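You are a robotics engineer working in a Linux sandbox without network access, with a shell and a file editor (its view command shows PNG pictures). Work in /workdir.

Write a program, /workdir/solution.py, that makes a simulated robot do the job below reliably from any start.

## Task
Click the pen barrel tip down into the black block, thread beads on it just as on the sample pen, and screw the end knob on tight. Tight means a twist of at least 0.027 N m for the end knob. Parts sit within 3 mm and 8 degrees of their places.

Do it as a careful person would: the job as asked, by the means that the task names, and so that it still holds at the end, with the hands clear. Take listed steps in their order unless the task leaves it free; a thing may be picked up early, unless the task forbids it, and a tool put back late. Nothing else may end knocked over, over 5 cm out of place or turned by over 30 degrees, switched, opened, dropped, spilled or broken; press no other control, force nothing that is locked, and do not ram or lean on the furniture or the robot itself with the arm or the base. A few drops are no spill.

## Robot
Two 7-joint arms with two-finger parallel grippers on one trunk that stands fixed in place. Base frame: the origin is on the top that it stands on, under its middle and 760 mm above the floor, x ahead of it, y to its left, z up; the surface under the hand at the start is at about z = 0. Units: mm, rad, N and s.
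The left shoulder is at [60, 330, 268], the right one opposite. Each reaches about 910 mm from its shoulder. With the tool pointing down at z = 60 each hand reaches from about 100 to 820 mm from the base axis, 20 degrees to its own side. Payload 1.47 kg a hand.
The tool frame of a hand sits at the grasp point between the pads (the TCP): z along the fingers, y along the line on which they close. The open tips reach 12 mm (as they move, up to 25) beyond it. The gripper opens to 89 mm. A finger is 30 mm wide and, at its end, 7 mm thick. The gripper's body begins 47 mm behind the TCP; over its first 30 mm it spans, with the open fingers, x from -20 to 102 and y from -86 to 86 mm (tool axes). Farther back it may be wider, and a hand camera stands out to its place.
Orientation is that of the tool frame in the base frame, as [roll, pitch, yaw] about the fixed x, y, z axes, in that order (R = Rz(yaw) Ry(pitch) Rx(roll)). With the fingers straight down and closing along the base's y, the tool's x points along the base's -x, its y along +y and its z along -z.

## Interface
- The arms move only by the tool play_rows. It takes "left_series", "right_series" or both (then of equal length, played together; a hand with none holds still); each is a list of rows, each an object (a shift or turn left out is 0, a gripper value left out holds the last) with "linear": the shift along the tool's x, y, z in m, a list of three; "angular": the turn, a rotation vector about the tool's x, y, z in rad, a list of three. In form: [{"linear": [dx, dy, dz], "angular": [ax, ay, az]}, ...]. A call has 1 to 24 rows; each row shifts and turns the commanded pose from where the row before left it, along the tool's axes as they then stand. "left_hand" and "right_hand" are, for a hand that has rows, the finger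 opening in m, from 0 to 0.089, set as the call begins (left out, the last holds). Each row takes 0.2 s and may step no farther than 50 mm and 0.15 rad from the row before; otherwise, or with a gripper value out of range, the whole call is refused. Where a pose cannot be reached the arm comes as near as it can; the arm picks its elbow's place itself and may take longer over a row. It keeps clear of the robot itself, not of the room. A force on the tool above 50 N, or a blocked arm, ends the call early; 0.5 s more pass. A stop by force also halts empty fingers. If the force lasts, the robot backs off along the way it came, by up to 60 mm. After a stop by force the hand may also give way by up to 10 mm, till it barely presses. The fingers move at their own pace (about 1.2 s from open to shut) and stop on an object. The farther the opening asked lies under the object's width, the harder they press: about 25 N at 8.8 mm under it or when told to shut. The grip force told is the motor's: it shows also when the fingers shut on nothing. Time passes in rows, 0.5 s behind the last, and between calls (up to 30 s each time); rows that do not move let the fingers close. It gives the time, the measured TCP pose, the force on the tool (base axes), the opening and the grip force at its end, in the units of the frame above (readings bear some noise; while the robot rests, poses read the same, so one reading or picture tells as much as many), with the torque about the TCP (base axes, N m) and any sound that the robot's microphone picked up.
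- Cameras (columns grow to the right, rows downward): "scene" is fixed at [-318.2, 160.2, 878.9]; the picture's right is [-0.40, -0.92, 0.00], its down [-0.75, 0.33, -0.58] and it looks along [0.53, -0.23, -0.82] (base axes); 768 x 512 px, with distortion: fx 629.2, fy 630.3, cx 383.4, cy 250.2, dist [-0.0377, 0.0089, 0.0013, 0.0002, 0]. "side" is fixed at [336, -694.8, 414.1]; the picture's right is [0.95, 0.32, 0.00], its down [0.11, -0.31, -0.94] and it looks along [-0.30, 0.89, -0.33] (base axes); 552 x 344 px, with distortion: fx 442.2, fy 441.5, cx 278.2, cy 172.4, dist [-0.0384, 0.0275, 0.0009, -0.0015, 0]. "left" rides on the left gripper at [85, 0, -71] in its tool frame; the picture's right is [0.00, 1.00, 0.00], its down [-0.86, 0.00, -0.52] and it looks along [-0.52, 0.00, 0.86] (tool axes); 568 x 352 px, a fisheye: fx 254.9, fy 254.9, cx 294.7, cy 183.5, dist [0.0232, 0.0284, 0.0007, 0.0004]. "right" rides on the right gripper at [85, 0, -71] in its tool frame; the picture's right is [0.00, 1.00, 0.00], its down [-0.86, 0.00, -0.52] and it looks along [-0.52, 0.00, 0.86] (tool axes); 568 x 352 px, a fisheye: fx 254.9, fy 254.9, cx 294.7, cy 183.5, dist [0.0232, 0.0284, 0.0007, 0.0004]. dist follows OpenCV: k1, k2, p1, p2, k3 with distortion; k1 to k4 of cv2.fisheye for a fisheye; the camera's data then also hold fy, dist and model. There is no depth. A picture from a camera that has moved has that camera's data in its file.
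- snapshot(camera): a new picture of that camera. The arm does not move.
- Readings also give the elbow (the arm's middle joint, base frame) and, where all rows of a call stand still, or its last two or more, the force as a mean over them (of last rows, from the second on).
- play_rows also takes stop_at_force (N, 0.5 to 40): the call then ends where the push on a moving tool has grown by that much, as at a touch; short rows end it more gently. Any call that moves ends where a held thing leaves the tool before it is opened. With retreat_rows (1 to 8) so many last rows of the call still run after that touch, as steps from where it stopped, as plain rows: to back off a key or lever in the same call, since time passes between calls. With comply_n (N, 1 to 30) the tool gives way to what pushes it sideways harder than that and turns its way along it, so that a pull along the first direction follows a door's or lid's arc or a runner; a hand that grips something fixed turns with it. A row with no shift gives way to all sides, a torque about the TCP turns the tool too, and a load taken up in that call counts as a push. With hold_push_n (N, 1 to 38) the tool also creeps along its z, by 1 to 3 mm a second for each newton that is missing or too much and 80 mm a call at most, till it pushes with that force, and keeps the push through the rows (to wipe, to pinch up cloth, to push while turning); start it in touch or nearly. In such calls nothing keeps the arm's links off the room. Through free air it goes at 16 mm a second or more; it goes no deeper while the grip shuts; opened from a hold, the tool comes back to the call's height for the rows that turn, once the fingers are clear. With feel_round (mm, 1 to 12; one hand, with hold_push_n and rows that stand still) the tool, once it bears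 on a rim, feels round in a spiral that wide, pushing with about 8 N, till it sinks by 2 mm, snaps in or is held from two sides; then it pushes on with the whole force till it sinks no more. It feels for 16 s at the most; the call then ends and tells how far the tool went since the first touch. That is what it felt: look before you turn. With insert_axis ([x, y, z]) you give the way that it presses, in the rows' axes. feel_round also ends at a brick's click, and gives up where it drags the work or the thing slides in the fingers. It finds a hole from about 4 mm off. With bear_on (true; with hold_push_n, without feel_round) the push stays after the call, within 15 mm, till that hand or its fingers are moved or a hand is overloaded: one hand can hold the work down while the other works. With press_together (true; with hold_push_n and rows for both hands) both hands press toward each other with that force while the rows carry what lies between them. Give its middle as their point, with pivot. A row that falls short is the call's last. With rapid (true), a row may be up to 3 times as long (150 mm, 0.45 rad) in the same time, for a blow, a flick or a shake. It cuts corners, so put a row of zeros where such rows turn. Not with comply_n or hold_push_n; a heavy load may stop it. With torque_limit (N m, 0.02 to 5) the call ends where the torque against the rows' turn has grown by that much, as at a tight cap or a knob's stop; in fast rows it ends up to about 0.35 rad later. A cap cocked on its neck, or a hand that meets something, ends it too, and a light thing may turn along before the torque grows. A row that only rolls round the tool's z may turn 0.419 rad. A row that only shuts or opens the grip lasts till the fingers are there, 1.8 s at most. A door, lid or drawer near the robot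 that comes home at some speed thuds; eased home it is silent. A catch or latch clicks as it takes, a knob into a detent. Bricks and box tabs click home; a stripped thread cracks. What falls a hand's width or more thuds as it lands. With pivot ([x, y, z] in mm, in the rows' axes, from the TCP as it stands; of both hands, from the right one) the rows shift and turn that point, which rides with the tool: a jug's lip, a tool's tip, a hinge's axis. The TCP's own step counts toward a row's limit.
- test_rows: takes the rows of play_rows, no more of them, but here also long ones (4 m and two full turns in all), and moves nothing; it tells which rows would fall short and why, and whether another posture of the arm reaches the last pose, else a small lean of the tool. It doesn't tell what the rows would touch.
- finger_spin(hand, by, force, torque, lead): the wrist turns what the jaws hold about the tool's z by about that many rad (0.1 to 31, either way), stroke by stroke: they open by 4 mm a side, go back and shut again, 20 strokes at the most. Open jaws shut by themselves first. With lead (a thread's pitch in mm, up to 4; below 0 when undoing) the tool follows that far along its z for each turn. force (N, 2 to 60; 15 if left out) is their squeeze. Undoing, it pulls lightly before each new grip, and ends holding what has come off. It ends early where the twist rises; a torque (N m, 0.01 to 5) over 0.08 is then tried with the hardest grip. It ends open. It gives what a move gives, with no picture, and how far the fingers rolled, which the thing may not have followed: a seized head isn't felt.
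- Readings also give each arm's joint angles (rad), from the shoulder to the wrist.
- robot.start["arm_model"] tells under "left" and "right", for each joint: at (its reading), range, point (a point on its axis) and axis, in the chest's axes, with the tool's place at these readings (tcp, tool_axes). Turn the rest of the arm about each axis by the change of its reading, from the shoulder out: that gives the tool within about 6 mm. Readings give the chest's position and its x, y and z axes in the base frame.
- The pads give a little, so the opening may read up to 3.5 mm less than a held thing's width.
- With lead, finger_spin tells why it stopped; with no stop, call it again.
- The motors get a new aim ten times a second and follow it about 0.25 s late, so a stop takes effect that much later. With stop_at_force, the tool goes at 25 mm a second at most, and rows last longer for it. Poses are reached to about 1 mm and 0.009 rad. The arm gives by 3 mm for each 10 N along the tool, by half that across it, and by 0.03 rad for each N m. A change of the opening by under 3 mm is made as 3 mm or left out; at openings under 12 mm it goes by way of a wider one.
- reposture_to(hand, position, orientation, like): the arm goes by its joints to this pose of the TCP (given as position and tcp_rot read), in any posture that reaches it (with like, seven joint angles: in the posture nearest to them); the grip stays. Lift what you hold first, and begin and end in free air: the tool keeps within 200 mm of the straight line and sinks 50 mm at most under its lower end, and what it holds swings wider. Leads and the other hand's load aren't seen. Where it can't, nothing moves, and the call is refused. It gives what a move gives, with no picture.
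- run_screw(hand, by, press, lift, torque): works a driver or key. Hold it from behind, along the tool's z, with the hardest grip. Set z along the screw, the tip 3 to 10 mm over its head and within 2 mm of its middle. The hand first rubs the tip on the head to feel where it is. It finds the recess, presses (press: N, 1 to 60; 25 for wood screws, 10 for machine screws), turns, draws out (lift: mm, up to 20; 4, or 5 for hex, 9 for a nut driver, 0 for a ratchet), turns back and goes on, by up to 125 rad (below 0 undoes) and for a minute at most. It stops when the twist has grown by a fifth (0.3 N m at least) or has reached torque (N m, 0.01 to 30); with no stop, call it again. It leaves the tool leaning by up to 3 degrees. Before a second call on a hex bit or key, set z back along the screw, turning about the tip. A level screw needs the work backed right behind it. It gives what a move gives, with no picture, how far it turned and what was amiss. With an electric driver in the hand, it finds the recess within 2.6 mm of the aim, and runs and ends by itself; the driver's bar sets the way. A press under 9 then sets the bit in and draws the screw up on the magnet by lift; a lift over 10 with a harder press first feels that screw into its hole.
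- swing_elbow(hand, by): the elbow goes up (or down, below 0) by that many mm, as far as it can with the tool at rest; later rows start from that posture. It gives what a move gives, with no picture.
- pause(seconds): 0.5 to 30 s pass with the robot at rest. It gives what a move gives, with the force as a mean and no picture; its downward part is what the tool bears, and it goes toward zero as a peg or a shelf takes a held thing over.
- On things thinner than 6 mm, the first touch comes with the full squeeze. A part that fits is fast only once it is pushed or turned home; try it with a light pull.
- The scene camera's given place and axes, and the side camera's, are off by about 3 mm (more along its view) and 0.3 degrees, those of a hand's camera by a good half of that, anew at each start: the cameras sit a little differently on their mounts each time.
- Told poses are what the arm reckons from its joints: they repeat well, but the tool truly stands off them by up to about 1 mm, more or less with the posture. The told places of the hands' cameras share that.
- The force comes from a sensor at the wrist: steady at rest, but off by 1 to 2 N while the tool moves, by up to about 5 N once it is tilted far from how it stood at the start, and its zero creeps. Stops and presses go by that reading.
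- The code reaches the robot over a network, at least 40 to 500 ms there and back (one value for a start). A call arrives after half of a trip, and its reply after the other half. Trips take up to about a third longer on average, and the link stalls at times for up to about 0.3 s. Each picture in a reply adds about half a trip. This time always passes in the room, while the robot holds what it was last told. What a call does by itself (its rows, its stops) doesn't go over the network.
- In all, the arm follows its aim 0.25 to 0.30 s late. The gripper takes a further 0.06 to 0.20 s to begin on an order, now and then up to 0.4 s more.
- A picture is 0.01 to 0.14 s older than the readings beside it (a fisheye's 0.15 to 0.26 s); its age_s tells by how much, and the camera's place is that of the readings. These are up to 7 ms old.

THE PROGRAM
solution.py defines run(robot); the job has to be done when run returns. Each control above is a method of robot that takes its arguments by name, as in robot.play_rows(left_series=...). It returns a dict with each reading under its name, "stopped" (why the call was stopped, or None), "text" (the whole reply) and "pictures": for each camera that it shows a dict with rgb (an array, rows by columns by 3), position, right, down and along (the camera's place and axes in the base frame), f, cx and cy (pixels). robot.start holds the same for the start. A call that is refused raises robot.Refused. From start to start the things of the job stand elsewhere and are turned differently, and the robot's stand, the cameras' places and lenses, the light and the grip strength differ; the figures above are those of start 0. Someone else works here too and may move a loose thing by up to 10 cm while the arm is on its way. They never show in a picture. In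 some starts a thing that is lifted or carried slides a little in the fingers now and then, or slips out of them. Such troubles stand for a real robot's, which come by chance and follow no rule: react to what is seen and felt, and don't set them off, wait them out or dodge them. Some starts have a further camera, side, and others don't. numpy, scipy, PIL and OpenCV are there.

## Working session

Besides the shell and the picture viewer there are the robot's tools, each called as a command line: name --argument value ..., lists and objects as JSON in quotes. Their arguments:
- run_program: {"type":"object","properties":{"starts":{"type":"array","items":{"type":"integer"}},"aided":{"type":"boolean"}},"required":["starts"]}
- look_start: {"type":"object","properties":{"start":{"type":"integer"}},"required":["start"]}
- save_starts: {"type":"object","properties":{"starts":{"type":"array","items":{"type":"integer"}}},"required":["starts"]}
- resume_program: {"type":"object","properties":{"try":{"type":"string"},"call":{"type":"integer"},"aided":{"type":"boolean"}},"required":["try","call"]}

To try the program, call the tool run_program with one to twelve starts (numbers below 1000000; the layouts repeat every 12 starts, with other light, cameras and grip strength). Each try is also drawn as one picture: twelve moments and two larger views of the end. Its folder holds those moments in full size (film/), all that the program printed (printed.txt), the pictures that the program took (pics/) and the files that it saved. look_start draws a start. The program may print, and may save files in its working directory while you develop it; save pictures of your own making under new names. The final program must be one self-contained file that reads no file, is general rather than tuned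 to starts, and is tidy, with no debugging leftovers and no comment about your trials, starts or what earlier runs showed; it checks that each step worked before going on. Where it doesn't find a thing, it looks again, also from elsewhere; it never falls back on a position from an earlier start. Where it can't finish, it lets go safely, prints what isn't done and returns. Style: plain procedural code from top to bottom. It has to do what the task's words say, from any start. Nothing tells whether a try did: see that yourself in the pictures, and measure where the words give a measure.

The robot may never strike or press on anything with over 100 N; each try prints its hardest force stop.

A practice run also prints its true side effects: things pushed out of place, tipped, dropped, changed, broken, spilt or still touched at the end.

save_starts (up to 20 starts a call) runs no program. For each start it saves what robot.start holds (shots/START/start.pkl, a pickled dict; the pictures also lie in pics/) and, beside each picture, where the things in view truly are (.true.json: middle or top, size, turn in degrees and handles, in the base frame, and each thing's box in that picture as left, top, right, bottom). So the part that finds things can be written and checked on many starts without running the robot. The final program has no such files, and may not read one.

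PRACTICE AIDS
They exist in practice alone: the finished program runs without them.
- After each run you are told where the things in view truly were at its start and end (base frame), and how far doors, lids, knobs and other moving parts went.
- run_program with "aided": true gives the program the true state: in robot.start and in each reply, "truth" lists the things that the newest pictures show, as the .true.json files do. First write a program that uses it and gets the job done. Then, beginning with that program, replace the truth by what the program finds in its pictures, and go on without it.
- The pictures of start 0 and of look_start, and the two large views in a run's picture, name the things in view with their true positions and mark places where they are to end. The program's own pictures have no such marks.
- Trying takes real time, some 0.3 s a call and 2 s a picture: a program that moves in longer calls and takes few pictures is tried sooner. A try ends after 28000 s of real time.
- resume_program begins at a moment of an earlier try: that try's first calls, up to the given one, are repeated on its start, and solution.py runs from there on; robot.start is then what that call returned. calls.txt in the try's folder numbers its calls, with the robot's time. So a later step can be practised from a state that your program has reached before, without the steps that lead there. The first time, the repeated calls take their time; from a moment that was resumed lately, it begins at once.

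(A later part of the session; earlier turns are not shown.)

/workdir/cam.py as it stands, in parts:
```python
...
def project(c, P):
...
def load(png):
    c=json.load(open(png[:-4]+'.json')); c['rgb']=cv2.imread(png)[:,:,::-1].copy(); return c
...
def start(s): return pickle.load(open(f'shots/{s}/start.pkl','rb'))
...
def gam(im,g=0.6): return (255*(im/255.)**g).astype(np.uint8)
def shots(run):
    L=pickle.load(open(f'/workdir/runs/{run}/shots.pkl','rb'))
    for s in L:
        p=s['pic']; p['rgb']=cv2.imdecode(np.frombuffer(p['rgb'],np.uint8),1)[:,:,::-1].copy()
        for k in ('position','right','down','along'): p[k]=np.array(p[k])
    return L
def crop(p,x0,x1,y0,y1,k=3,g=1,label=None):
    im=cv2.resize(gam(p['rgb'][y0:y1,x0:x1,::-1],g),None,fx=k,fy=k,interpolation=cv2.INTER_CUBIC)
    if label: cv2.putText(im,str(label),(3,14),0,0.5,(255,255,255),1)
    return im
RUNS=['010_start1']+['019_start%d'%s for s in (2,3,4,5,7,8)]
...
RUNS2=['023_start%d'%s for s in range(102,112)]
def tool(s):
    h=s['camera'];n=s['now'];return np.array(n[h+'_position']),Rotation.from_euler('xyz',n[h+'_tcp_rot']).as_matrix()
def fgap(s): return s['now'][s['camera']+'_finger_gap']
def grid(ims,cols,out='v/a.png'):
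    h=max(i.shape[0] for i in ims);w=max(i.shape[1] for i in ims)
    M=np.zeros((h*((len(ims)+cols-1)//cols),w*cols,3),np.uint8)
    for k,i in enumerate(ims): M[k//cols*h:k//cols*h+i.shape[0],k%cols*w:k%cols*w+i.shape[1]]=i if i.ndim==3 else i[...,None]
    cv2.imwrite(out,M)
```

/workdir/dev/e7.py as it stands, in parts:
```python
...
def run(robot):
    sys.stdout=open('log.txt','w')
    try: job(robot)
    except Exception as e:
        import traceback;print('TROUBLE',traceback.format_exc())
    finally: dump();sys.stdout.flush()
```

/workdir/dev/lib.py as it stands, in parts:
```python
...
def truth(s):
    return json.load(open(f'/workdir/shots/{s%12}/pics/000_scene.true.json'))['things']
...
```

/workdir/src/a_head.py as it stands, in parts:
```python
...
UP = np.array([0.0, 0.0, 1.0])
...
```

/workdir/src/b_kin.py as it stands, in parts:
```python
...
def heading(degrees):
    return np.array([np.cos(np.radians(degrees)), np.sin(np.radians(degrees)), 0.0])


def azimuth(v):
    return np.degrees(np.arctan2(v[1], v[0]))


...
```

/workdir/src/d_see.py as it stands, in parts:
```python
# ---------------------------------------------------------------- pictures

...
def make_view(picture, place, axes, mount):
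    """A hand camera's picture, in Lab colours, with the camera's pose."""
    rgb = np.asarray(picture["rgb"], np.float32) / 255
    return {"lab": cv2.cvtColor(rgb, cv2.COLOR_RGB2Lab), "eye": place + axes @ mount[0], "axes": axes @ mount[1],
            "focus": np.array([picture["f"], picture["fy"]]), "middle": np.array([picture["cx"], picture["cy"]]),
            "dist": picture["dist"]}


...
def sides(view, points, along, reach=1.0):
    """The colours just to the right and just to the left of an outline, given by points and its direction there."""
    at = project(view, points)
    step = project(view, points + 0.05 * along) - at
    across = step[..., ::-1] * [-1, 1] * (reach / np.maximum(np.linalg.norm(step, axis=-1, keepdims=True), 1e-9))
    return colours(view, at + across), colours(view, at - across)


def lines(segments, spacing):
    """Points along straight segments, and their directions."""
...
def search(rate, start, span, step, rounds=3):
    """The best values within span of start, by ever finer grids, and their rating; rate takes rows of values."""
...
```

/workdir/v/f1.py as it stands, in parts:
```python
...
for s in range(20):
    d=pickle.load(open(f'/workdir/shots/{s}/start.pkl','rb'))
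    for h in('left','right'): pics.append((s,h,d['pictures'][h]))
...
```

```bash
cd /workdir; cat > v/f3.py <<'E'
exec(open('/workdir/dev/lib.py').read())
seg,N=pickle.load(open('v/seg2.pkl','rb'));o=np.array([85,0,-70.6])
for i,x in ((0,15),(1,15),(2,10),(5,8)):
    seg[i]=[o+(p-o)*(x-o[0])/(p[0]-o[0]) for p in seg[i]]
print(seg.round(1).tolist());print(N)
for t in truth(0):
    if t['name'] in('round bead','spacer bead','end knob','pen barrel'): print({k:v for k,v in t.items() if k in('name','centre','size')})
print({t['name'] for t in truth(0)})
E
python v/f3.py
cat > v/m4.py <<'E'
import sys; sys.path.insert(0,'/workdir')
from cam import *
ims=[]
for r in RUNS2[::2]+RUNS2[1:2]:
    S=[s for s in shots(r) if s['tag'].startswith('rod')]
    S=(S+S)[:10]
    ims+=[crop(s['pic'],295-28,295+28,175,265,3,0.8) for s in S]
grid(ims,10)
E
python v/m4.py
```

```text
[[[15.0, 46.4, 10.7], [15.0, 52.0, 10.6]], [[15.0, 52.0, 11.3], [15.0, 52.2, -5.1]], [[10.0, 56.8, -1.5], [10.0, 56.9, -24.7]], [[-13.1, 44.4, 10.3], [13.5, 44.4, 10.4]], [[-14.1, 44.4, -24.2], [-14.1, 44.4, 8.7]], [[8.0, 65.3, -35.4], [8.0, 73.5, -43.6]]]
[[ 0.   -0.86 -0.52]
 [ 1.    0.    0.  ]
 [ 0.   -0.52  0.86]]
{'name': 'round bead', 'centre': [79.0, 159.0, 12.0], 'size': [16.0, 16.0, 11.0]}
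{'name': 'spacer bead', 'centre': [42.0, 246.0, 9.0], 'size': [13.0, 13.0, 6.0]}
{'name': 'round bead', 'centre': [125.0, 198.0, 12.0], 'size': [16.0, 16.0, 11.0]}
{'name': 'spacer bead', 'centre': [33.0, 121.0, 9.0], 'size': [13.0, 13.0, 6.0]}
{'name': 'round bead', 'centre': [85.0, 243.0, 12.0], 'size': [16.0, 16.0, 11.0]}
{'name': 'spacer bead', 'centre': [122.0, 156.0, 9.0], 'size': [13.0, 13.0, 6.0]}
{'name': 'round bead', 'centre': [39.0, 204.0, 12.0], 'size': [16.0, 16.0, 11.0]}
{'name': 'spacer bead', 'centre': [76.0, 118.0, 9.0], 'size': [13.0, 13.0, 6.0]}
{'name': 'round bead', 'centre': [118.0, 114.0, 12.0], 'size': [16.0, 16.0, 11.0]}
{'name': 'pen barrel', 'centre': [93.0, -114.0, 20.0], 'size': [11.0, 13.0, 171.0]}
{'name': 'end knob', 'centre': [82.0, 201.0, 13.0], 'size': [13.0, 13.0, 13.0]}
{'spacer bead', 'end knob', 'round bead', 'pen barrel', 'mesh gift bag', 'rainbow slider bag', 'satin pouch', 'steel pen block', 'beaded pen'}
```

View /workdir/v/a.png

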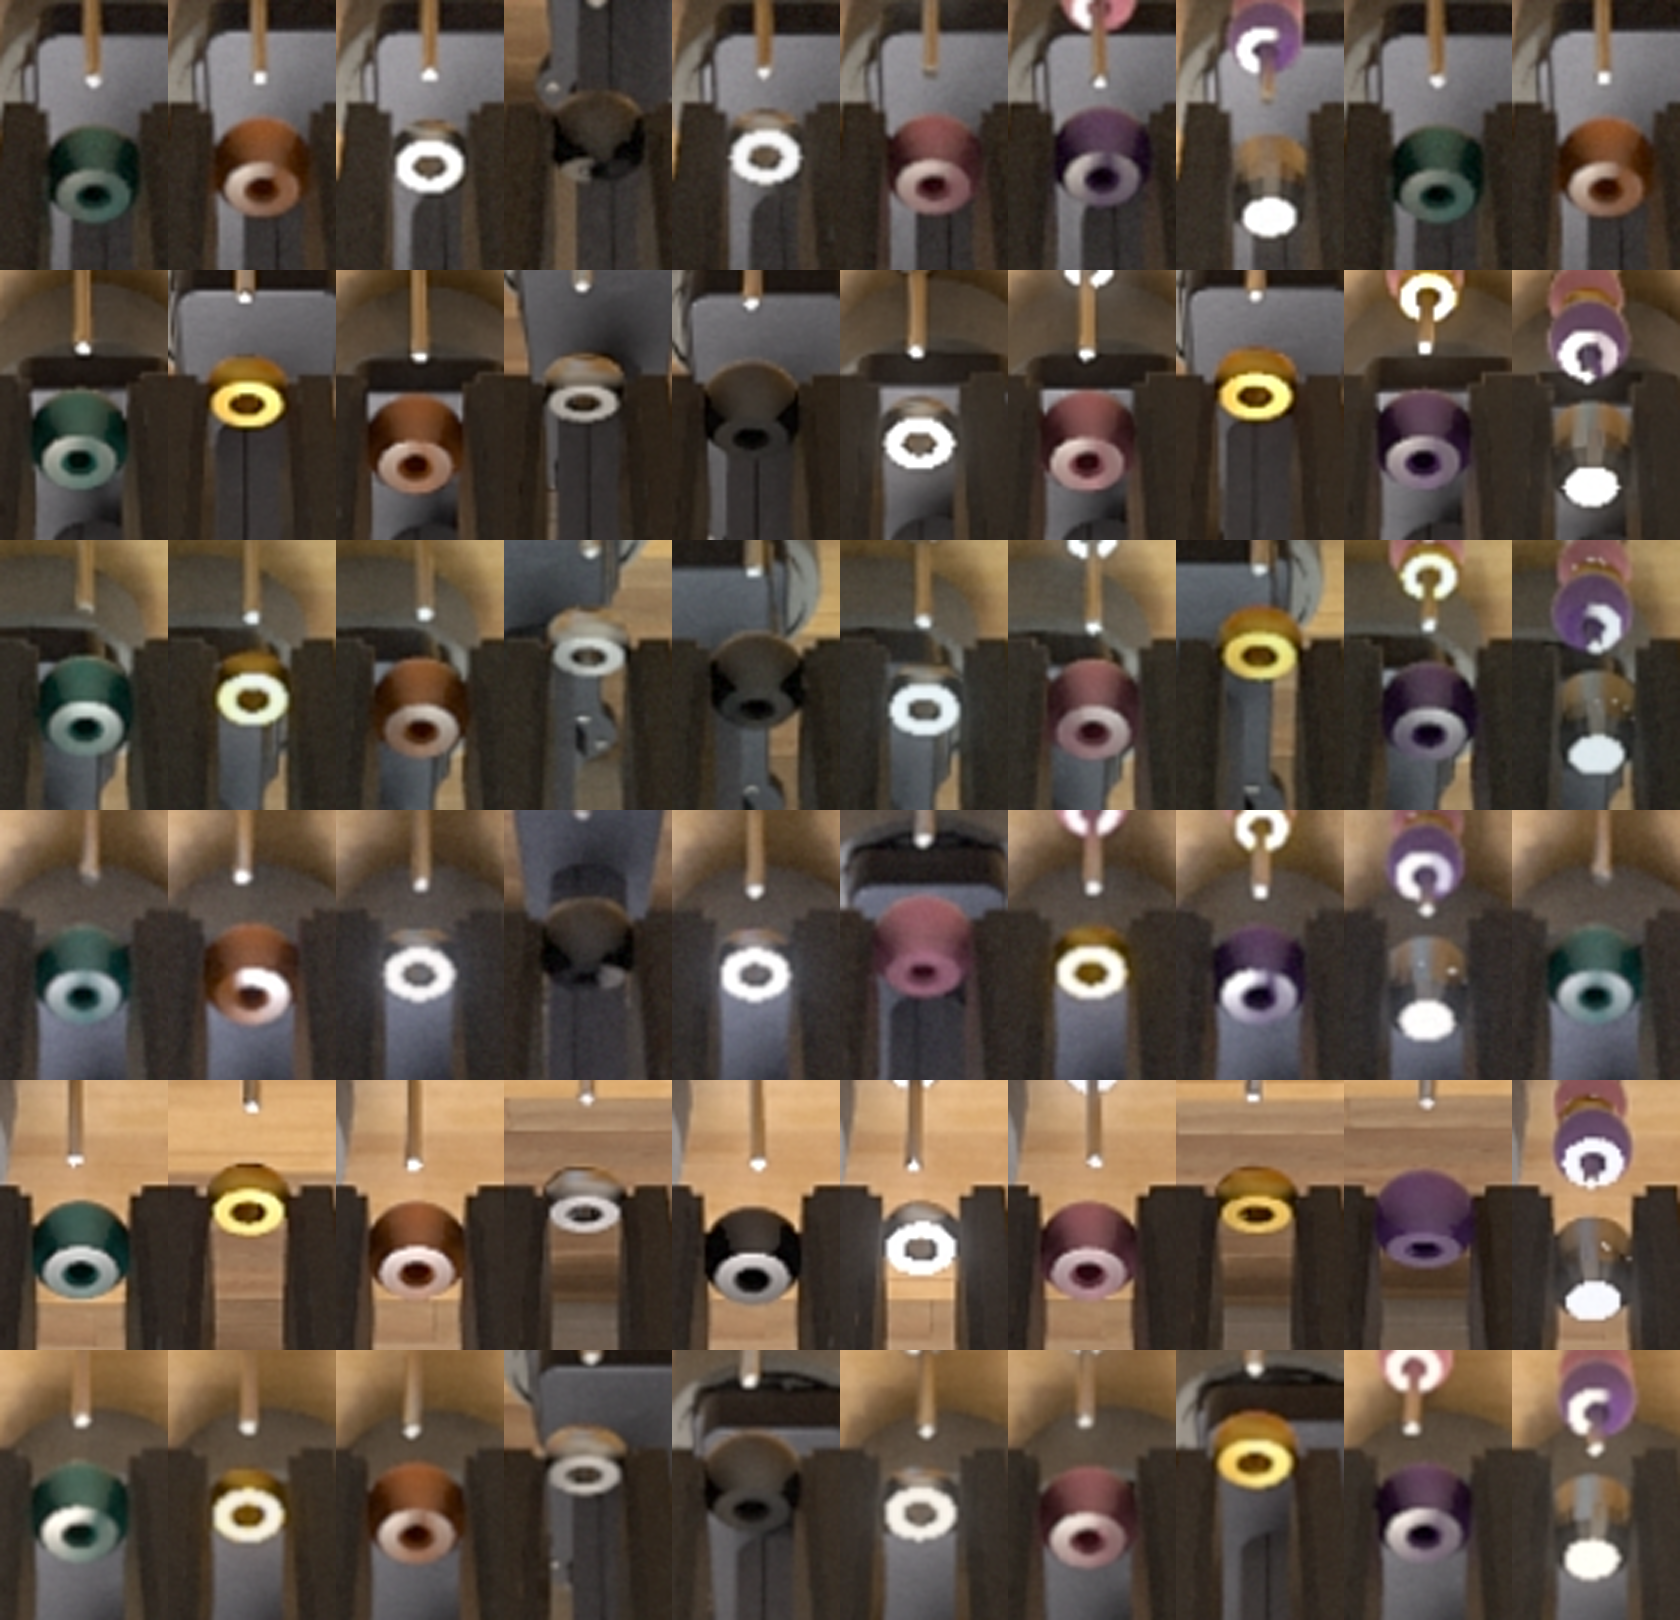

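```bash
cd /workdir; cat >> cam.py <<'E'
def calib(run):
    import os
    f='/workdir/v/calib.pkl';C=pickle.load(open(f,'rb')) if os.path.exists(f) else {}
    return C.get(run)
E
cat > src/e_mount.py <<'E'
# The outline of one wide open finger as its hand's camera sees it, in the tool frame.
FINGER_OUTLINE = np.array([
    [[15, 46.4, 10.7], [15, 52.0, 10.6]], [[15, 52.0, 11.3], [15, 52.2, -5.1]], [[10, 56.8, -1.5], [10, 56.9, -24.7]],
    [[-13.1, 44.4, 10.3], [13.5, 44.4, 10.4]], [[-14.1, 44.4, -24.2], [-14.1, 44.4, 8.7]],
    [[8, 65.3, -35.4], [8, 73.5, -43.6]]])


def signed_root(values):
    return np.sign(values) * np.sqrt(np.abs(values))


def find_mount(picture, place, axes):
    """Where a hand's camera truly sits, from the outline of the open fingers in its picture; and how clear that is."""
    told = (np.array(picture["position"]) - place) @ axes
    turn = Rotation.from_matrix(axes.T @ np.array([picture[k] for k in ("right", "down", "along")]).T).as_matrix()
    view = make_view(picture, np.zeros(3), np.eye(3), (told, turn))
    points, along = lines(np.concatenate([FINGER_OUTLINE, FINGER_OUTLINE[:, ::-1] * [1, -1, 1]]), 1.5)

    def rate(offsets):
        inside, outside = sides(view, points - offsets[:, None], along)
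        return signed_root((outside - inside)[..., 0]).mean(-1)

    offset, rating = search(rate, np.zeros(3), 7, 1, 4)
    return (told + offset, turn), rating


E
cat > dev/data.py <<'E'
exec(open('/workdir/dev/lib.py').read())
import cam,os
from cam import shots,RUNS,RUNS2,tool,fgap,grid,crop,things,gam
def mounts(run,L):
    M={}
    s=int(run.split('start')[1])
    for h in('left','right'):
        S=[x for x in L if x['camera']==h and fgap(x)>88]
        if S: M[h]=find_mount(S[0]['pic'],*tool(S[0]))[0]
        elif s<20:
            d=pickle.load(open(f'/workdir/shots/{s}/start.pkl','rb'))
            M[h]=find_mount(d['pictures'][h],np.array(d[h+'_position']),Rotation.from_euler('xyz',d[h+'_tcp_rot']).as_matrix())[0]
    return M
def views(run,pick=lambda t:True):
    L=shots(run);M=mounts(run,L);out=[]
    for s in L:
        if s['camera']!='scene' and pick(s['tag']):
            v=make_view(s['pic'],*tool(s),M[s['camera']]);v.update(tag=s['tag'],truth=s['truth'],rgb=s['pic']['rgb'],tool=tool(s),gap=fgap(s),run=run,hand=s['camera'],pic=s['pic']);out.append(v)
    return out
def flat(v,o,a,b,ha,hb,ppm,g=0.8):
    x=np.arange(-ha,ha,1/ppm)+0.5/ppm;y=np.arange(-hb,hb,1/ppm)+0.5/ppm
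    m=project(v,np.array(o,float)+x[None,:,None]*np.array(a)+y[:,None,None]*np.array(b)).astype(np.float32)
    return gam(cv2.remap(v['rgb'],m,None,cv2.INTER_CUBIC)[:,:,::-1].copy(),g)
def zoom(v,P,h=24,k=4,marks=(),label=None,g=0.8,hv=None):
    c=project(v,np.array(P,float));hv=hv or h
    Mx=np.array([[k,0,-k*(c[0]-h)],[0,k,-k*(c[1]-hv)]])
    im=gam(cv2.warpAffine(v['rgb'],Mx,(int(2*h*k),int(2*hv*k)),flags=cv2.INTER_CUBIC)[:,:,::-1].copy(),g)
    for i,m in enumerate(marks):
        for u in project(v,np.array(m,float)).reshape(-1,2):
            q=Mx@[*u,1];cv2.circle(im,(int(round(q[0])),int(round(q[1]))),0 if k<4 else 1,[(0,255,0),(0,0,255),(255,0,0)][i%3],-1)
    if label is not None: cv2.putText(im,str(label),(2,12),0,0.42,(255,255,255),1)
    return im
def tget(v,*n): return [t for t in v['truth'] if t['name'] in n]
E
cat > v/s1.py <<'E'
exec(open('/workdir/dev/data.py').read())
ims=[]
for r in RUNS2[::2]:
    for v in views(r,lambda t:t=='sample'):
        sp=np.array(tget(v,'beaded pen')[0].get('centre') or tget(v,'beaded pen')[0]['top'],float);print(tget(v,'beaded pen')[0]) if not ims else 0
        d=sp-v['eye'];d[2]=0;d/=np.linalg.norm(d)
        im=flat(v,[*sp[:2],140],np.cross(d,UP),-UP,11,56,8)
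        for z in range(90,196,10): cv2.line(im,(0,int((196-z)*8)),(10,int((196-z)*8)),(0,0,255),1)
        ims.append(im)
grid(ims,10)
E
python v/s1.py
```

```text
Traceback (most recent call last):
  File "/workdir/v/s1.py", line 5, in <module>
    sp=np.array(tget(v,'beaded pen')[0].get('centre') or tget(v,'beaded pen')[0]['top'],float);print(tget(v,'beaded pen')[0]) if not ims else 0
                ~~~~~~~~~~~~~~~~~~~~^^^
IndexError: list index out of range
```

View /workdir/v/a.png

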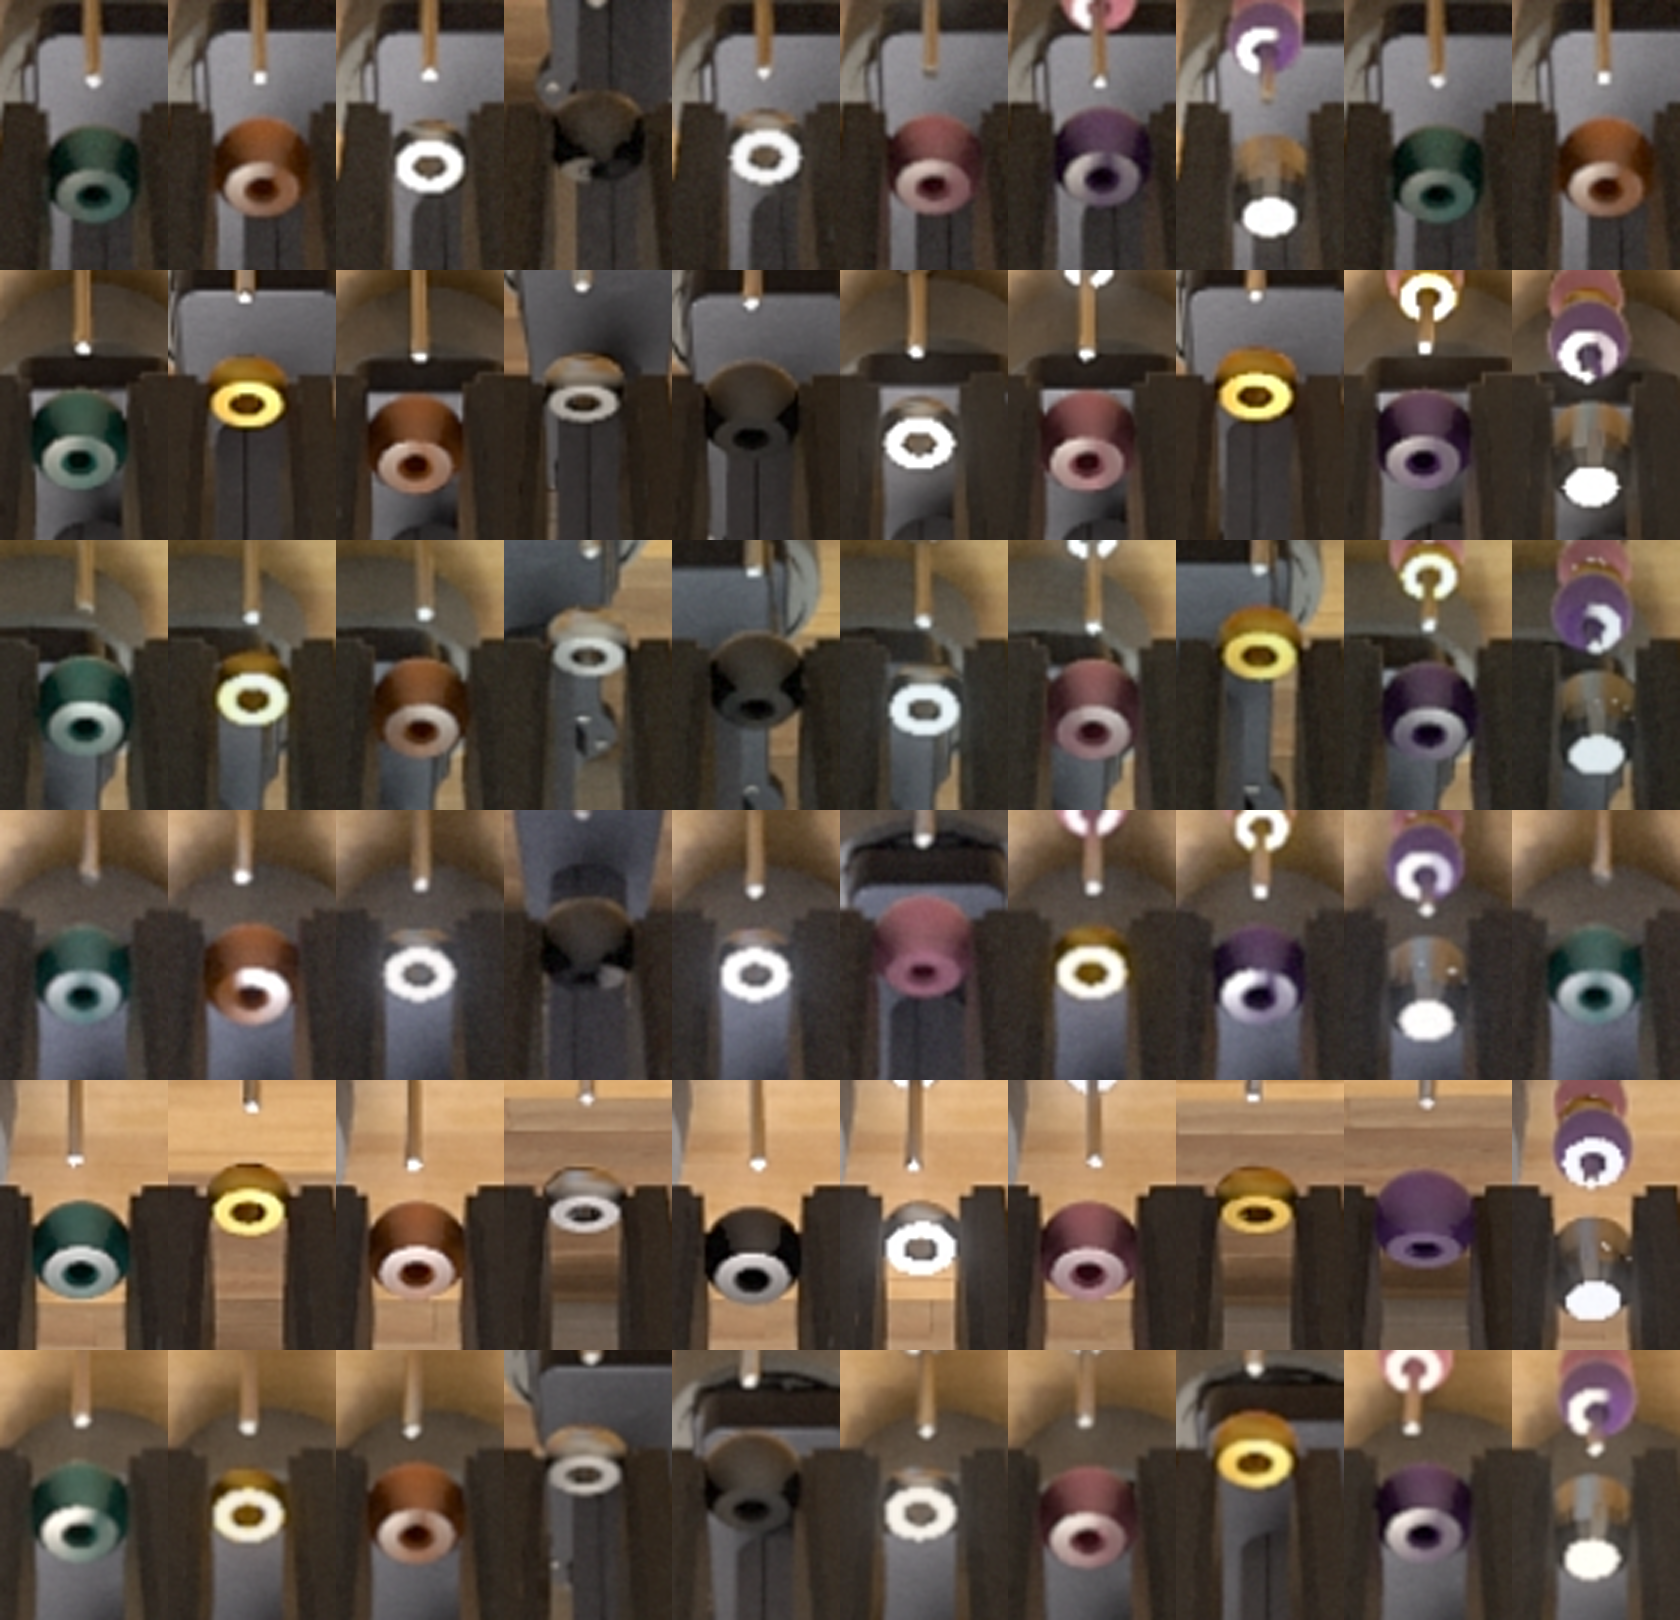

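```bash
cd /workdir; cat >> dev/data.py <<'E'
def true_sample(run): return np.array([152,90.] if int(run.split('start')[1])%12 in(2,3,5) else [202,140.])
E
python - <<'E'
exec(open('/workdir/dev/data.py').read())
for s in range(12): print(s,[(t.get('centre'),t.get('top'),t['size'],t.get('yaw')) for t in truth(s) if t['name']=='beaded pen'],[(t['centre'][:2],t['yaw']) for t in truth(s) if t['name'] in('steel pen block','pen barrel')])
ims=[]
for r in RUNS2[::2]:
    for v in views(r,lambda t:t=='sample'):
        sp=np.r_[true_sample(r),0]
        d=sp-v['eye'];d[2]=0;d/=np.linalg.norm(d)
        im=flat(v,[*sp[:2],140],np.cross(d,UP),-UP,11,56,7)
        for z in range(90,196,10): cv2.line(im,(0,int((196-z)*7)),(10,int((196-z)*7)),(0,0,255),1)
        ims.append(im)
grid(ims,10)
E
```

```text
0 [([481.0, 70.0, 13.0], None, [174.0, 19.0, 15.0], -108.0)] [([164.0, 2.0], -104.0), ([93.0, -114.0], -144.0)]
1 [([481.0, 70.0, 13.0], None, [174.0, 19.0, 15.0], -108.0)] [([103.0, 18.0], -94.0), ([90.0, -115.0], 179.0)]
2 [([431.0, 20.0, 13.0], None, [174.0, 19.0, 15.0], -108.0)] [([90.0, -77.0], -90.0), ([79.0, -187.0], -160.0)]
3 [] [([103.0, -61.0], -74.0), ([-39.0, -155.0], 147.0)]
4 [([481.0, 70.0, 13.0], None, [174.0, 19.0, 15.0], -108.0)] [([159.0, -9.0], -110.0), ([90.0, -124.0], 148.0)]
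5 [([431.0, 20.0, 13.0], None, [174.0, 19.0, 15.0], -108.0)] [([107.0, -65.0], -107.0), ([40.0, -167.0], -164.0)]
6 [] [([108.0, 11.0], -89.0), ([142.0, -113.0], 155.0)]
7 [([481.0, 70.0, 13.0], None, [174.0, 19.0, 15.0], -108.0)] [([166.0, 9.0], -105.0), ([43.0, -113.0], 160.0)]
8 [([481.0, 70.0, 13.0], None, [174.0, 19.0, 15.0], -108.0)] [([139.0, 5.0], -119.0), ([40.0, -93.0], -176.0)]
9 [] [([168.0, -3.0], -99.0), ([129.0, -106.0], 177.0)]
10 [([481.0, 70.0, 13.0], None, [174.0, 19.0, 15.0], -108.0)] [([143.0, -21.0], -102.0), ([111.0, -119.0], -162.0)]
11 [([481.0, 70.0, 13.0], None, [174.0, 19.0, 15.0], -108.0)] [([163.0, 11.0], -101.0), ([54.0, -120.0], -174.0)]
```

View /workdir/v/a.png

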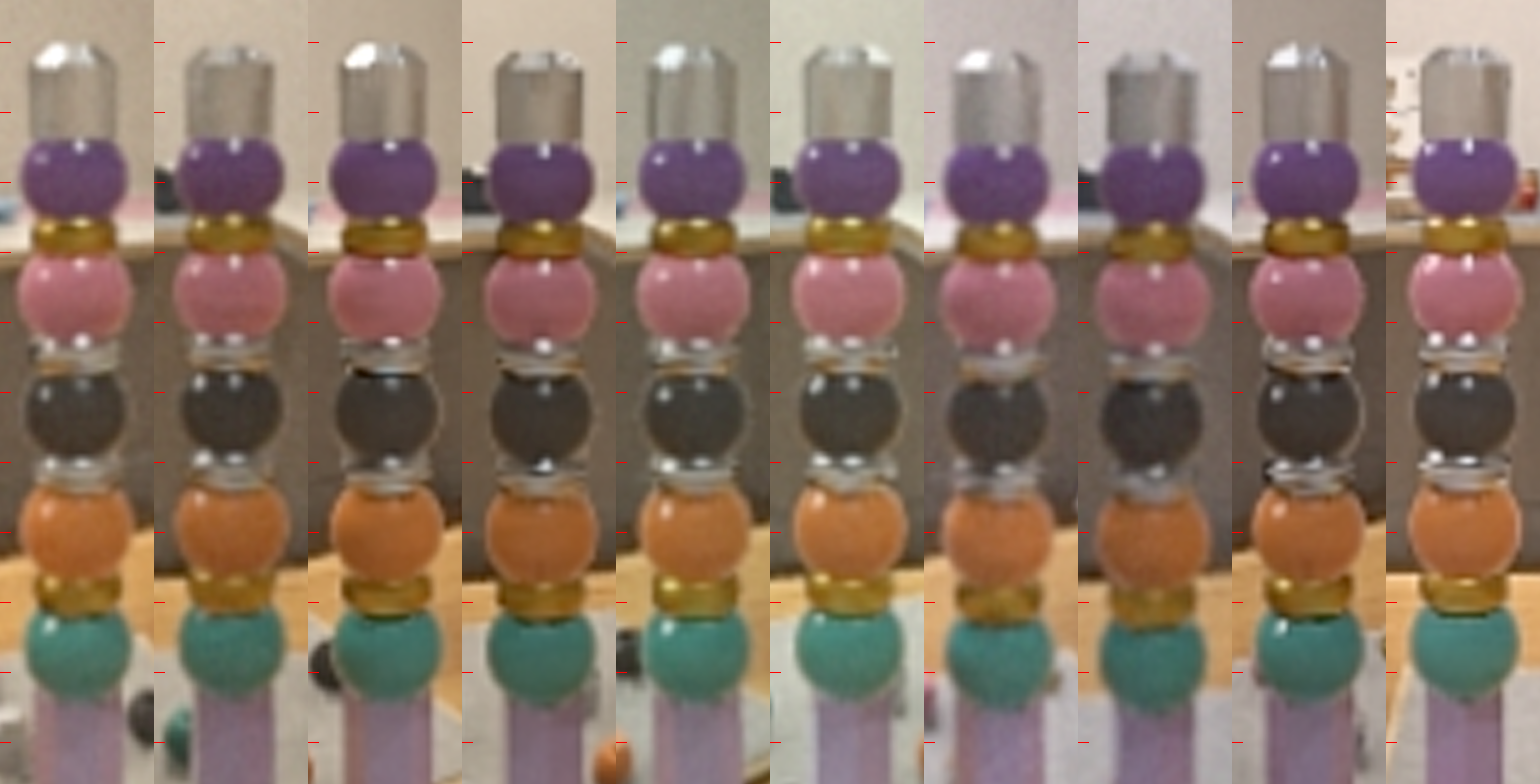

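```bash
cd /workdir; grep -h HEARD runs/023*/log.txt | sort | uniq -c; grep -B1 -h SLID runs/023*/log.txt | grep rod; grep -B2 -h SLID runs/023*/log.txt | grep dz | cut -c1-150
cat > src/f_parts.py <<'E'
# ---------------------------------------------------------------- seeing the small parts

# Radius and height of rings round each part, from its lower to its upper face.
PROFILE = {"round": np.array([[5.4, -5.5], [6.6, -4], [7.4, -2], [7.7, 0], [7.4, 2], [6.6, 4], [5.4, 5.5]]),
           "spacer": np.array([[5.5, -2.9], [6.3, -1.3], [6.3, 1.3], [5.5, 2.9]]),
           "knob": np.array([[6.3, -6.5], [6.3, 4], [4.3, 6.5]])}
HALF = {kind: rings[-1, 1] for kind, rings in PROFILE.items()}
WIDTH = {kind: 2 * rings[:, 0].max() for kind, rings in PROFILE.items()}
BORE = 2.3


def unit(v):
    return v / np.maximum(np.linalg.norm(v, axis=-1, keepdims=True), 1e-9)


def circle(radius, axis, count=24):
    """Points of a circle about an axis, and its directions; seen from the axis' end, the inside is to the right."""
    u = unit(np.cross(axis, [0.48, 0.6, 0.64]))
    angles = np.linspace(0, 2 * np.pi, count, endpoint=False)[:, None]
    out = np.cos(angles) * u + np.sin(angles) * np.cross(u, axis)
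    return radius * out, np.cross(out, axis)


def silhouette(kind, axis, to_eye, count=36):
    """The outline of a part about its middle, seen from a direction."""
    out, _ = circle(1, to_eye, 90)
    rise = out @ axis
    level = out - np.outer(rise, axis)
    radius, height = PROFILE[kind].T
    ring = np.argmax(np.outer(np.linalg.norm(level, axis=1), radius) + np.outer(rise, height), 1)
    corners = unit(level) * radius[ring, None] + np.outer(height[ring], axis)
    corners = np.vstack([corners, corners[:1]])
    steps = np.diff(corners, axis=0)
    run = np.r_[0, np.cumsum(np.linalg.norm(steps - np.outer(steps @ to_eye, to_eye), axis=1))]
    points = np.stack([np.interp(np.arange(count) * run[-1] / count, run, corners[:, k]) for k in range(3)], 1)
    return points, unit(np.roll(points, -1, 0) - np.roll(points, 1, 0))


def edge(view, points, along, reach=1.0):
    """How plainly an edge of any colour runs along an outline."""
    a, b = sides(view, points, along, reach)
    return np.sqrt(np.linalg.norm(a - b, axis=-1)).mean(-1)


def part_signs(view, kind, middles, axis=UP):
    """How plainly a part's outline, the rim of its near face and its bore show, for parts at these middles."""
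    to_eye = unit(view["eye"] - middles.mean(0))
    near = axis * np.sign(axis @ to_eye)
    points, along = silhouette(kind, axis, to_eye)
    outline = edge(view, middles[:, None] + points, along)
    faces = middles[:, None] + HALF[kind] * near
    points, along = circle(1, near)
    rim = edge(view, faces + points * PROFILE[kind][-1, 0], along)
    hole, face = sides(view, faces + points * BORE, along)
    return np.stack([outline, rim, signed_root((face - hole)[..., 0]).mean(-1)], -1)


def fit_part(view, kind, guess, span, axis=UP, plane=np.eye(3)[:2], weights=(1, 0.5, 0.5)):
    """The middle of a part within span of a guess, in the plane of two directions; and how plainly it shows."""
    weights = np.array(weights) * [1, 1, kind != "knob"]
    step = np.linalg.norm(view["eye"] - guess) / view["focus"][0]
    offset, rating = search(lambda x: part_signs(view, kind, guess + x @ plane, axis) @ weights, [0, 0], span, step)
    return guess + offset @ plane, rating / weights.sum()


E
cat > v/p1.py <<'E'
exec(open('/workdir/dev/data.py').read())
K={'round bead':'round','spacer bead':'spacer','end knob':'knob'}
rows=[];ims=[]
for r in RUNS2:
    for v in views(r,lambda t:t.startswith(('near','grip','rod'))):
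        p,A=v['tool'];lean=np.degrees(np.arccos(-A[2,2]))
        T=[t for t in v['truth'] if t['name'] in K]
        if not T: continue
        aim=p+A@[8,0,22]-(UP*25 if v['tag'].startswith('near') else 0)
        t=min(T,key=lambda t:np.linalg.norm(t['centre']-aim));c=np.array(t['centre'],float);k=K[t['name']]
        if np.linalg.norm(c-aim)>20: continue
        if c[2]<15 : c[2]=6+HALF[k]
        f,s=fit_part(v,k,c+[1,-1,0],5);h=heading(azimuth(A[:,0]))
        e=f-c;rows.append((r,v['tag'][:3],k,lean,e@h,e@np.cross(h,UP),s,*part_signs(v,k,f[None])[0]))
        if np.linalg.norm(e)>1.9 or len(rows)%25==0:
            ims.append(zoom(v,c,22,4,[f+silhouette(k,UP,unit(v['eye']-f))[0],f+HALF[k]*UP+circle(BORE,UP,10)[0]],'%s %s %.1f'%(r[-3:],v['tag'],np.linalg.norm(e))))
import pandas as pd
D=pd.DataFrame(rows,columns='run tag kind lean ex ey s o r h'.split())
print(D.groupby(['tag','kind'])[['ex','ey','s','o','r','h']].agg(['mean','std']).round(2))
print(D.groupby(['run'])[['ex','ey']].agg(['mean','std']).round(2).T)
print(len(ims));grid(ims[:36],9)
E
python v/p1.py
```

```text
      1   HEARD up5 thud
  rod 16.0 (array([ 7.94, -0.01, 20.18]), 1)
  rod 12.0 (array([16.02,  0.48, 22.37]), 2)
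  rod 12.0 (array([15.91,  0.29, 21.98]), 1)
  rod 11.8 (array([15.28,  1.34, 24.03]), 0)
  rod 11.8 (array([ 9. ,  1.3, 24.3]), 0)
  rod 15.5 (array([ 3.1 ,  0.83, 20.69]), 0)
  dz -0.1 gap 16.0 16.0 held [ 4.8  -0.   19.51] up None (array([ 7.17,  0.06, 20.21]), 0)
  dz 0.1 gap 12.0 12.0 held [13.2   0.24 22.98] up None (array([16.12, -0.16, 23.1 ]), 2)
  dz 0.2 gap 12.0 12.0 held [13.35 -0.4  22.84] up None (array([16.03, -0.33, 22.17]), 1)
  dz -0.6 gap 11.8 11.8 held [13.74  0.   22.05] up None (array([15.34, -0.86, 22.75]), 0)
  dz 1.9 gap 11.8 11.8 held [ 5.7   0.42 24.31] up None (array([ 9.54, -0.7 , 24.4 ]), 0)
  dz 1.9 gap 15.5 15.5 held [ 5.59  0.55 21.69] up None (array([ 3.92,  0.29, 21.6 ]), 0)Traceback (most recent call last):
  File "/workdir/v/p1.py", line 17, in <module>
    import pandas as pd
ModuleNotFoundError: No module named 'pandas'
```

```bash
cd /workdir; cat >> dev/data.py <<'E'
def table(rows,nkey,names=''):
    G={}
    for r in rows: G.setdefault(tuple(r[:nkey]),[]).append(r[nkey:])
    print(names)
    for k,v in sorted(G.items()):
        v=np.array(v,float);print(*k,len(v),' | '.join('%.2f±%.2f'%(m,s) for m,s in zip(v.mean(0),v.std(0))))
E
python - <<'E'
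import re
s=open('/workdir/v/p1.py').read()
s=s[:s.index('import pandas')]+'''table([(r[1],r[2],*r[4:]) for r in rows],2,'ex ey s o r h')
table([(r[0],r[4],r[5]) for r in rows if r[1]=='rod'],1)
print(len(ims));grid(ims[:36],9)
'''
open('/workdir/v/p1.py','w').write(s)
E
time python v/p1.py
```

```text
ex ey s o r h
gri knob 9 -0.27±0.47 | -0.14±0.41 | 3.75±0.62 | 2.83±0.36 | 5.58±1.16 | 0.28±0.24
gri round 45 -0.22±0.85 | -0.07±0.42 | 3.03±0.37 | 2.67±0.38 | 3.28±0.49 | 3.50±0.76
gri spacer 33 -0.30±1.93 | -0.16±0.61 | 3.51±0.80 | 3.06±0.54 | 4.03±1.04 | 3.87±1.37
nea knob 9 0.26±1.31 | -0.42±0.45 | 2.98±0.77 | 2.55±0.51 | 3.85±1.53 | -0.18±0.38
nea round 46 -0.00±0.99 | -0.19±0.53 | 3.73±0.35 | 3.77±0.40 | 3.37±0.62 | 4.04±0.78
nea spacer 34 1.13±1.15 | -0.03±0.68 | 3.87±0.89 | 3.44±0.84 | 3.95±1.26 | 4.64±1.55
rod knob 9 -0.11±0.50 | -0.14±0.37 | 5.02±0.31 | 3.84±0.25 | 7.38±0.47 | -0.08±0.23
rod round 45 0.01±0.74 | -0.20±0.48 | 4.06±0.75 | 3.38±0.59 | 4.59±1.00 | 4.88±1.14
rod spacer 32 -0.12±0.56 | -0.18±0.46 | 5.84±0.50 | 4.81±0.55 | 6.91±0.69 | 6.83±0.50

023_start102 8 0.00±0.69 | -0.25±0.26
023_start103 10 0.32±0.62 | 0.10±0.40
023_start104 10 -0.16±0.51 | -0.14±0.31
023_start105 10 0.12±0.57 | -0.02±0.28
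023_start106 10 -0.07±0.39 | -0.25±0.26
023_start108 9 0.43±0.49 | 0.09±0.30
023_start109 9 -0.93±0.72 | -1.16±0.29
023_start110 10 -0.04±0.38 | -0.10±0.24
023_start111 10 -0.17±0.56 | -0.01±0.28
33
real	0m7.436s
user	0m7.713s
sys	0m0.156s
```

View /workdir/v/a.png

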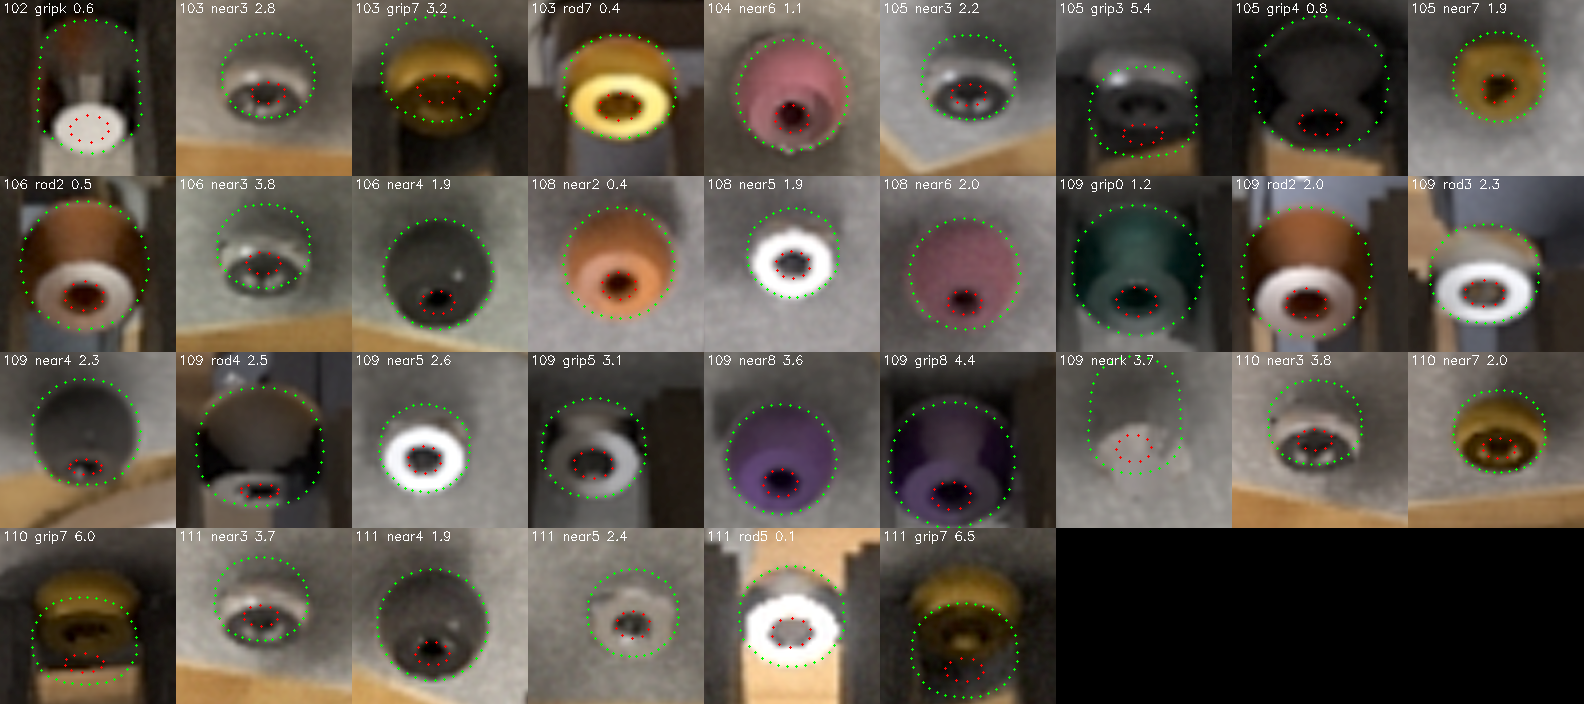

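```bash
cd /workdir; cat > v/p2.py <<'E'
exec(open('/workdir/dev/data.py').read())
K={'round bead':'round','spacer bead':'spacer','end knob':'knob'}
D=[]
for r in RUNS2:
    for v in views(r,lambda t:t.startswith(('near','grip','rod'))):
        p,A=v['tool'];T=[t for t in v['truth'] if t['name'] in K]
        if not T: continue
        aim=p+A@[8,0,22]-(UP*25 if v['tag'].startswith('near') else 0)
        t=min(T,key=lambda t:np.linalg.norm(t['centre']-aim));c=np.array(t['centre'],float);k=K[t['name']]
        if np.linalg.norm(c-aim)>20: continue
        if c[2]<15 : c[2]=6+HALF[k]
        D.append((v,k,c,heading(azimuth(A[:,0]))))
def coherent(view,points,along,reach=1.0):
    a,b=sides(view,points,along,reach);d=a-b
    d=d/np.sqrt(np.maximum(np.linalg.norm(d,axis=-1,keepdims=True),1e-6))
    return np.linalg.norm(d.mean(-2),axis=-1)
def mk(mode):
  def part_signs(view, kind, middles, axis=UP):
    to_eye = unit(view["eye"] - middles.mean(0))
    near = axis * np.sign(axis @ to_eye)
    points, along = silhouette(kind, axis, to_eye)
    outline = edge(view, middles[:, None] + points, along)
    faces = middles[:, None] + HALF[kind] * near
    points, along = circle(1, near)
    rim = (coherent if mode&1 else edge)(view, faces + points * PROFILE[kind][-1, 0], along)
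    return np.stack([outline, rim, (coherent if mode&2 else edge)(view, faces + points * BORE, along)], -1)
  return part_signs
for mode in (0,2,3):
  part_signs=mk(mode)
  for w in ((1,.5,.5),(1,1,1),(1,1,.3)):
    R=[]
    for v,k,c,h in D:
        f,s=fit_part(v,k,c+[1,-1,0],5,weights=w);e=f-c
        if v['run'][-3:]!='109':R.append((v['tag'][:3],k,e@h,abs(e@h)>2))
    print(mode,w,' '.join('%s%s %.1f±%.1f(%d)'%(a[0],b[0],np.mean(x:=[r[2] for r in R if r[:2]==(a,b)]),np.std(x),sum(r[3] for r in R if r[:2]==(a,b))) for a in('nea','gri','rod') for b in PROFILE))
part_signs=mk(3)
for k in PROFILE:
    S=[(v,fit_part(v,k,c,3,weights=(1,1,1))[0]) for v,kk,c,h in D if kk==k and v['tag'][:3]!='gri']
    P,T=circle(1,UP)
    print(k,[(r,round(float(np.mean([coherent(v,f+HALF[k]*UP+P*r,T) for v,f in S])),1)) for r in np.arange(1.6,6.6,0.3).round(1).tolist()])
E
time python v/p2.py
```

```text
0 (1, 0.5, 0.5) nr -0.0±0.8(1) ns 0.8±0.7(1) nk -0.2±0.7(0) gr -0.2±0.7(0) gs -0.7±1.5(7) gk -0.2±0.4(0) rr 0.1±0.6(0) rs -0.0±0.4(0) rk -0.1±0.5(0)
0 (1, 1, 1) nr -0.0±0.8(0) ns 0.9±0.7(2) nk 0.4±1.5(1) gr -0.1±0.6(0) gs -0.2±1.7(7) gk -0.2±0.4(0) rr 0.1±0.6(0) rs 0.0±0.4(0) rk -0.2±0.6(0)
0 (1, 1, 0.3) nr -0.1±0.8(1) ns 0.7±0.6(0) nk 0.4±1.5(1) gr -0.2±0.7(0) gs -0.5±1.5(5) gk -0.2±0.4(0) rr 0.1±0.6(0) rs -0.0±0.4(0) rk -0.2±0.6(0)
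2 (1, 0.5, 0.5) nr -0.0±0.8(0) ns 1.1±1.0(4) nk -0.2±0.7(0) gr -0.1±0.7(0) gs -0.9±1.9(8) gk -0.2±0.4(0) rr 0.1±0.6(0) rs -0.0±0.4(0) rk -0.1±0.5(0)
2 (1, 1, 1) nr 0.0±0.8(0) ns 1.1±1.0(4) nk 0.4±1.5(1) gr -0.1±0.6(0) gs -0.5±1.6(8) gk -0.2±0.4(0) rr 0.1±0.6(0) rs 0.0±0.4(0) rk -0.2±0.6(0)
2 (1, 1, 0.3) nr -0.1±0.8(1) ns 0.7±0.6(0) nk 0.4±1.5(1) gr -0.2±0.7(0) gs -0.7±1.9(6) gk -0.2±0.4(0) rr 0.1±0.6(0) rs -0.0±0.4(0) rk -0.2±0.6(0)
3 (1, 0.5, 0.5) nr -0.0±0.8(0) ns 0.7±0.7(1) nk 0.0±0.5(0) gr -0.1±0.7(0) gs -0.7±2.1(9) gk -0.1±0.4(0) rr 0.2±0.6(0) rs -0.0±0.4(0) rk -0.1±0.5(0)
3 (1, 1, 1) nr 0.0±0.8(0) ns 0.8±0.7(2) nk 1.1±1.8(2) gr -0.0±0.6(0) gs -0.3±1.9(9) gk -0.2±0.4(0) rr 0.2±0.6(0) rs 0.0±0.5(0) rk -0.1±0.6(0)
3 (1, 1, 0.3) nr -0.1±0.9(2) ns 0.7±0.8(2) nk 1.1±1.8(2) gr -0.3±1.1(2) gs -0.7±2.3(10) gk -0.2±0.4(0) rr 0.2±0.6(0) rs -0.0±0.4(0) rk -0.1±0.6(0)
round [(1.6, 3.8), (1.9, 4.2), (2.2, 4.5), (2.5, 4.5), (2.8, 4.2), (3.1, 3.5), (3.4, 2.7), (3.7, 1.8), (4.0, 1.1), (4.3, 1.0), (4.6, 1.8), (4.9, 2.4), (5.2, 2.9), (5.5, 3.1), (5.8, 2.9), (6.1, 2.5), (6.4, 1.9)]
spacer [(1.6, 3.8), (1.9, 5.0), (2.2, 5.7), (2.5, 5.8), (2.8, 5.4), (3.1, 4.5), (3.4, 3.3), (3.7, 2.1), (4.0, 0.8), (4.3, 2.2), (4.6, 3.4), (4.9, 4.4), (5.2, 5.0), (5.5, 5.2), (5.8, 4.9), (6.1, 4.0), (6.4, 2.9)]
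knob [(1.6, 0.4), (1.9, 0.3), (2.2, 0.4), (2.5, 0.6), (2.8, 1.0), (3.1, 2.0), (3.4, 3.1), (3.7, 4.3), (4.0, 5.2), (4.3, 5.5), (4.6, 5.1), (4.9, 4.0), (5.2, 2.6), (5.5, 1.4), (5.8, 0.9), (6.1, 0.8), (6.4, 0.8)]
real	0m28.382s
user	0m27.960s
sys	0m0.864s
```

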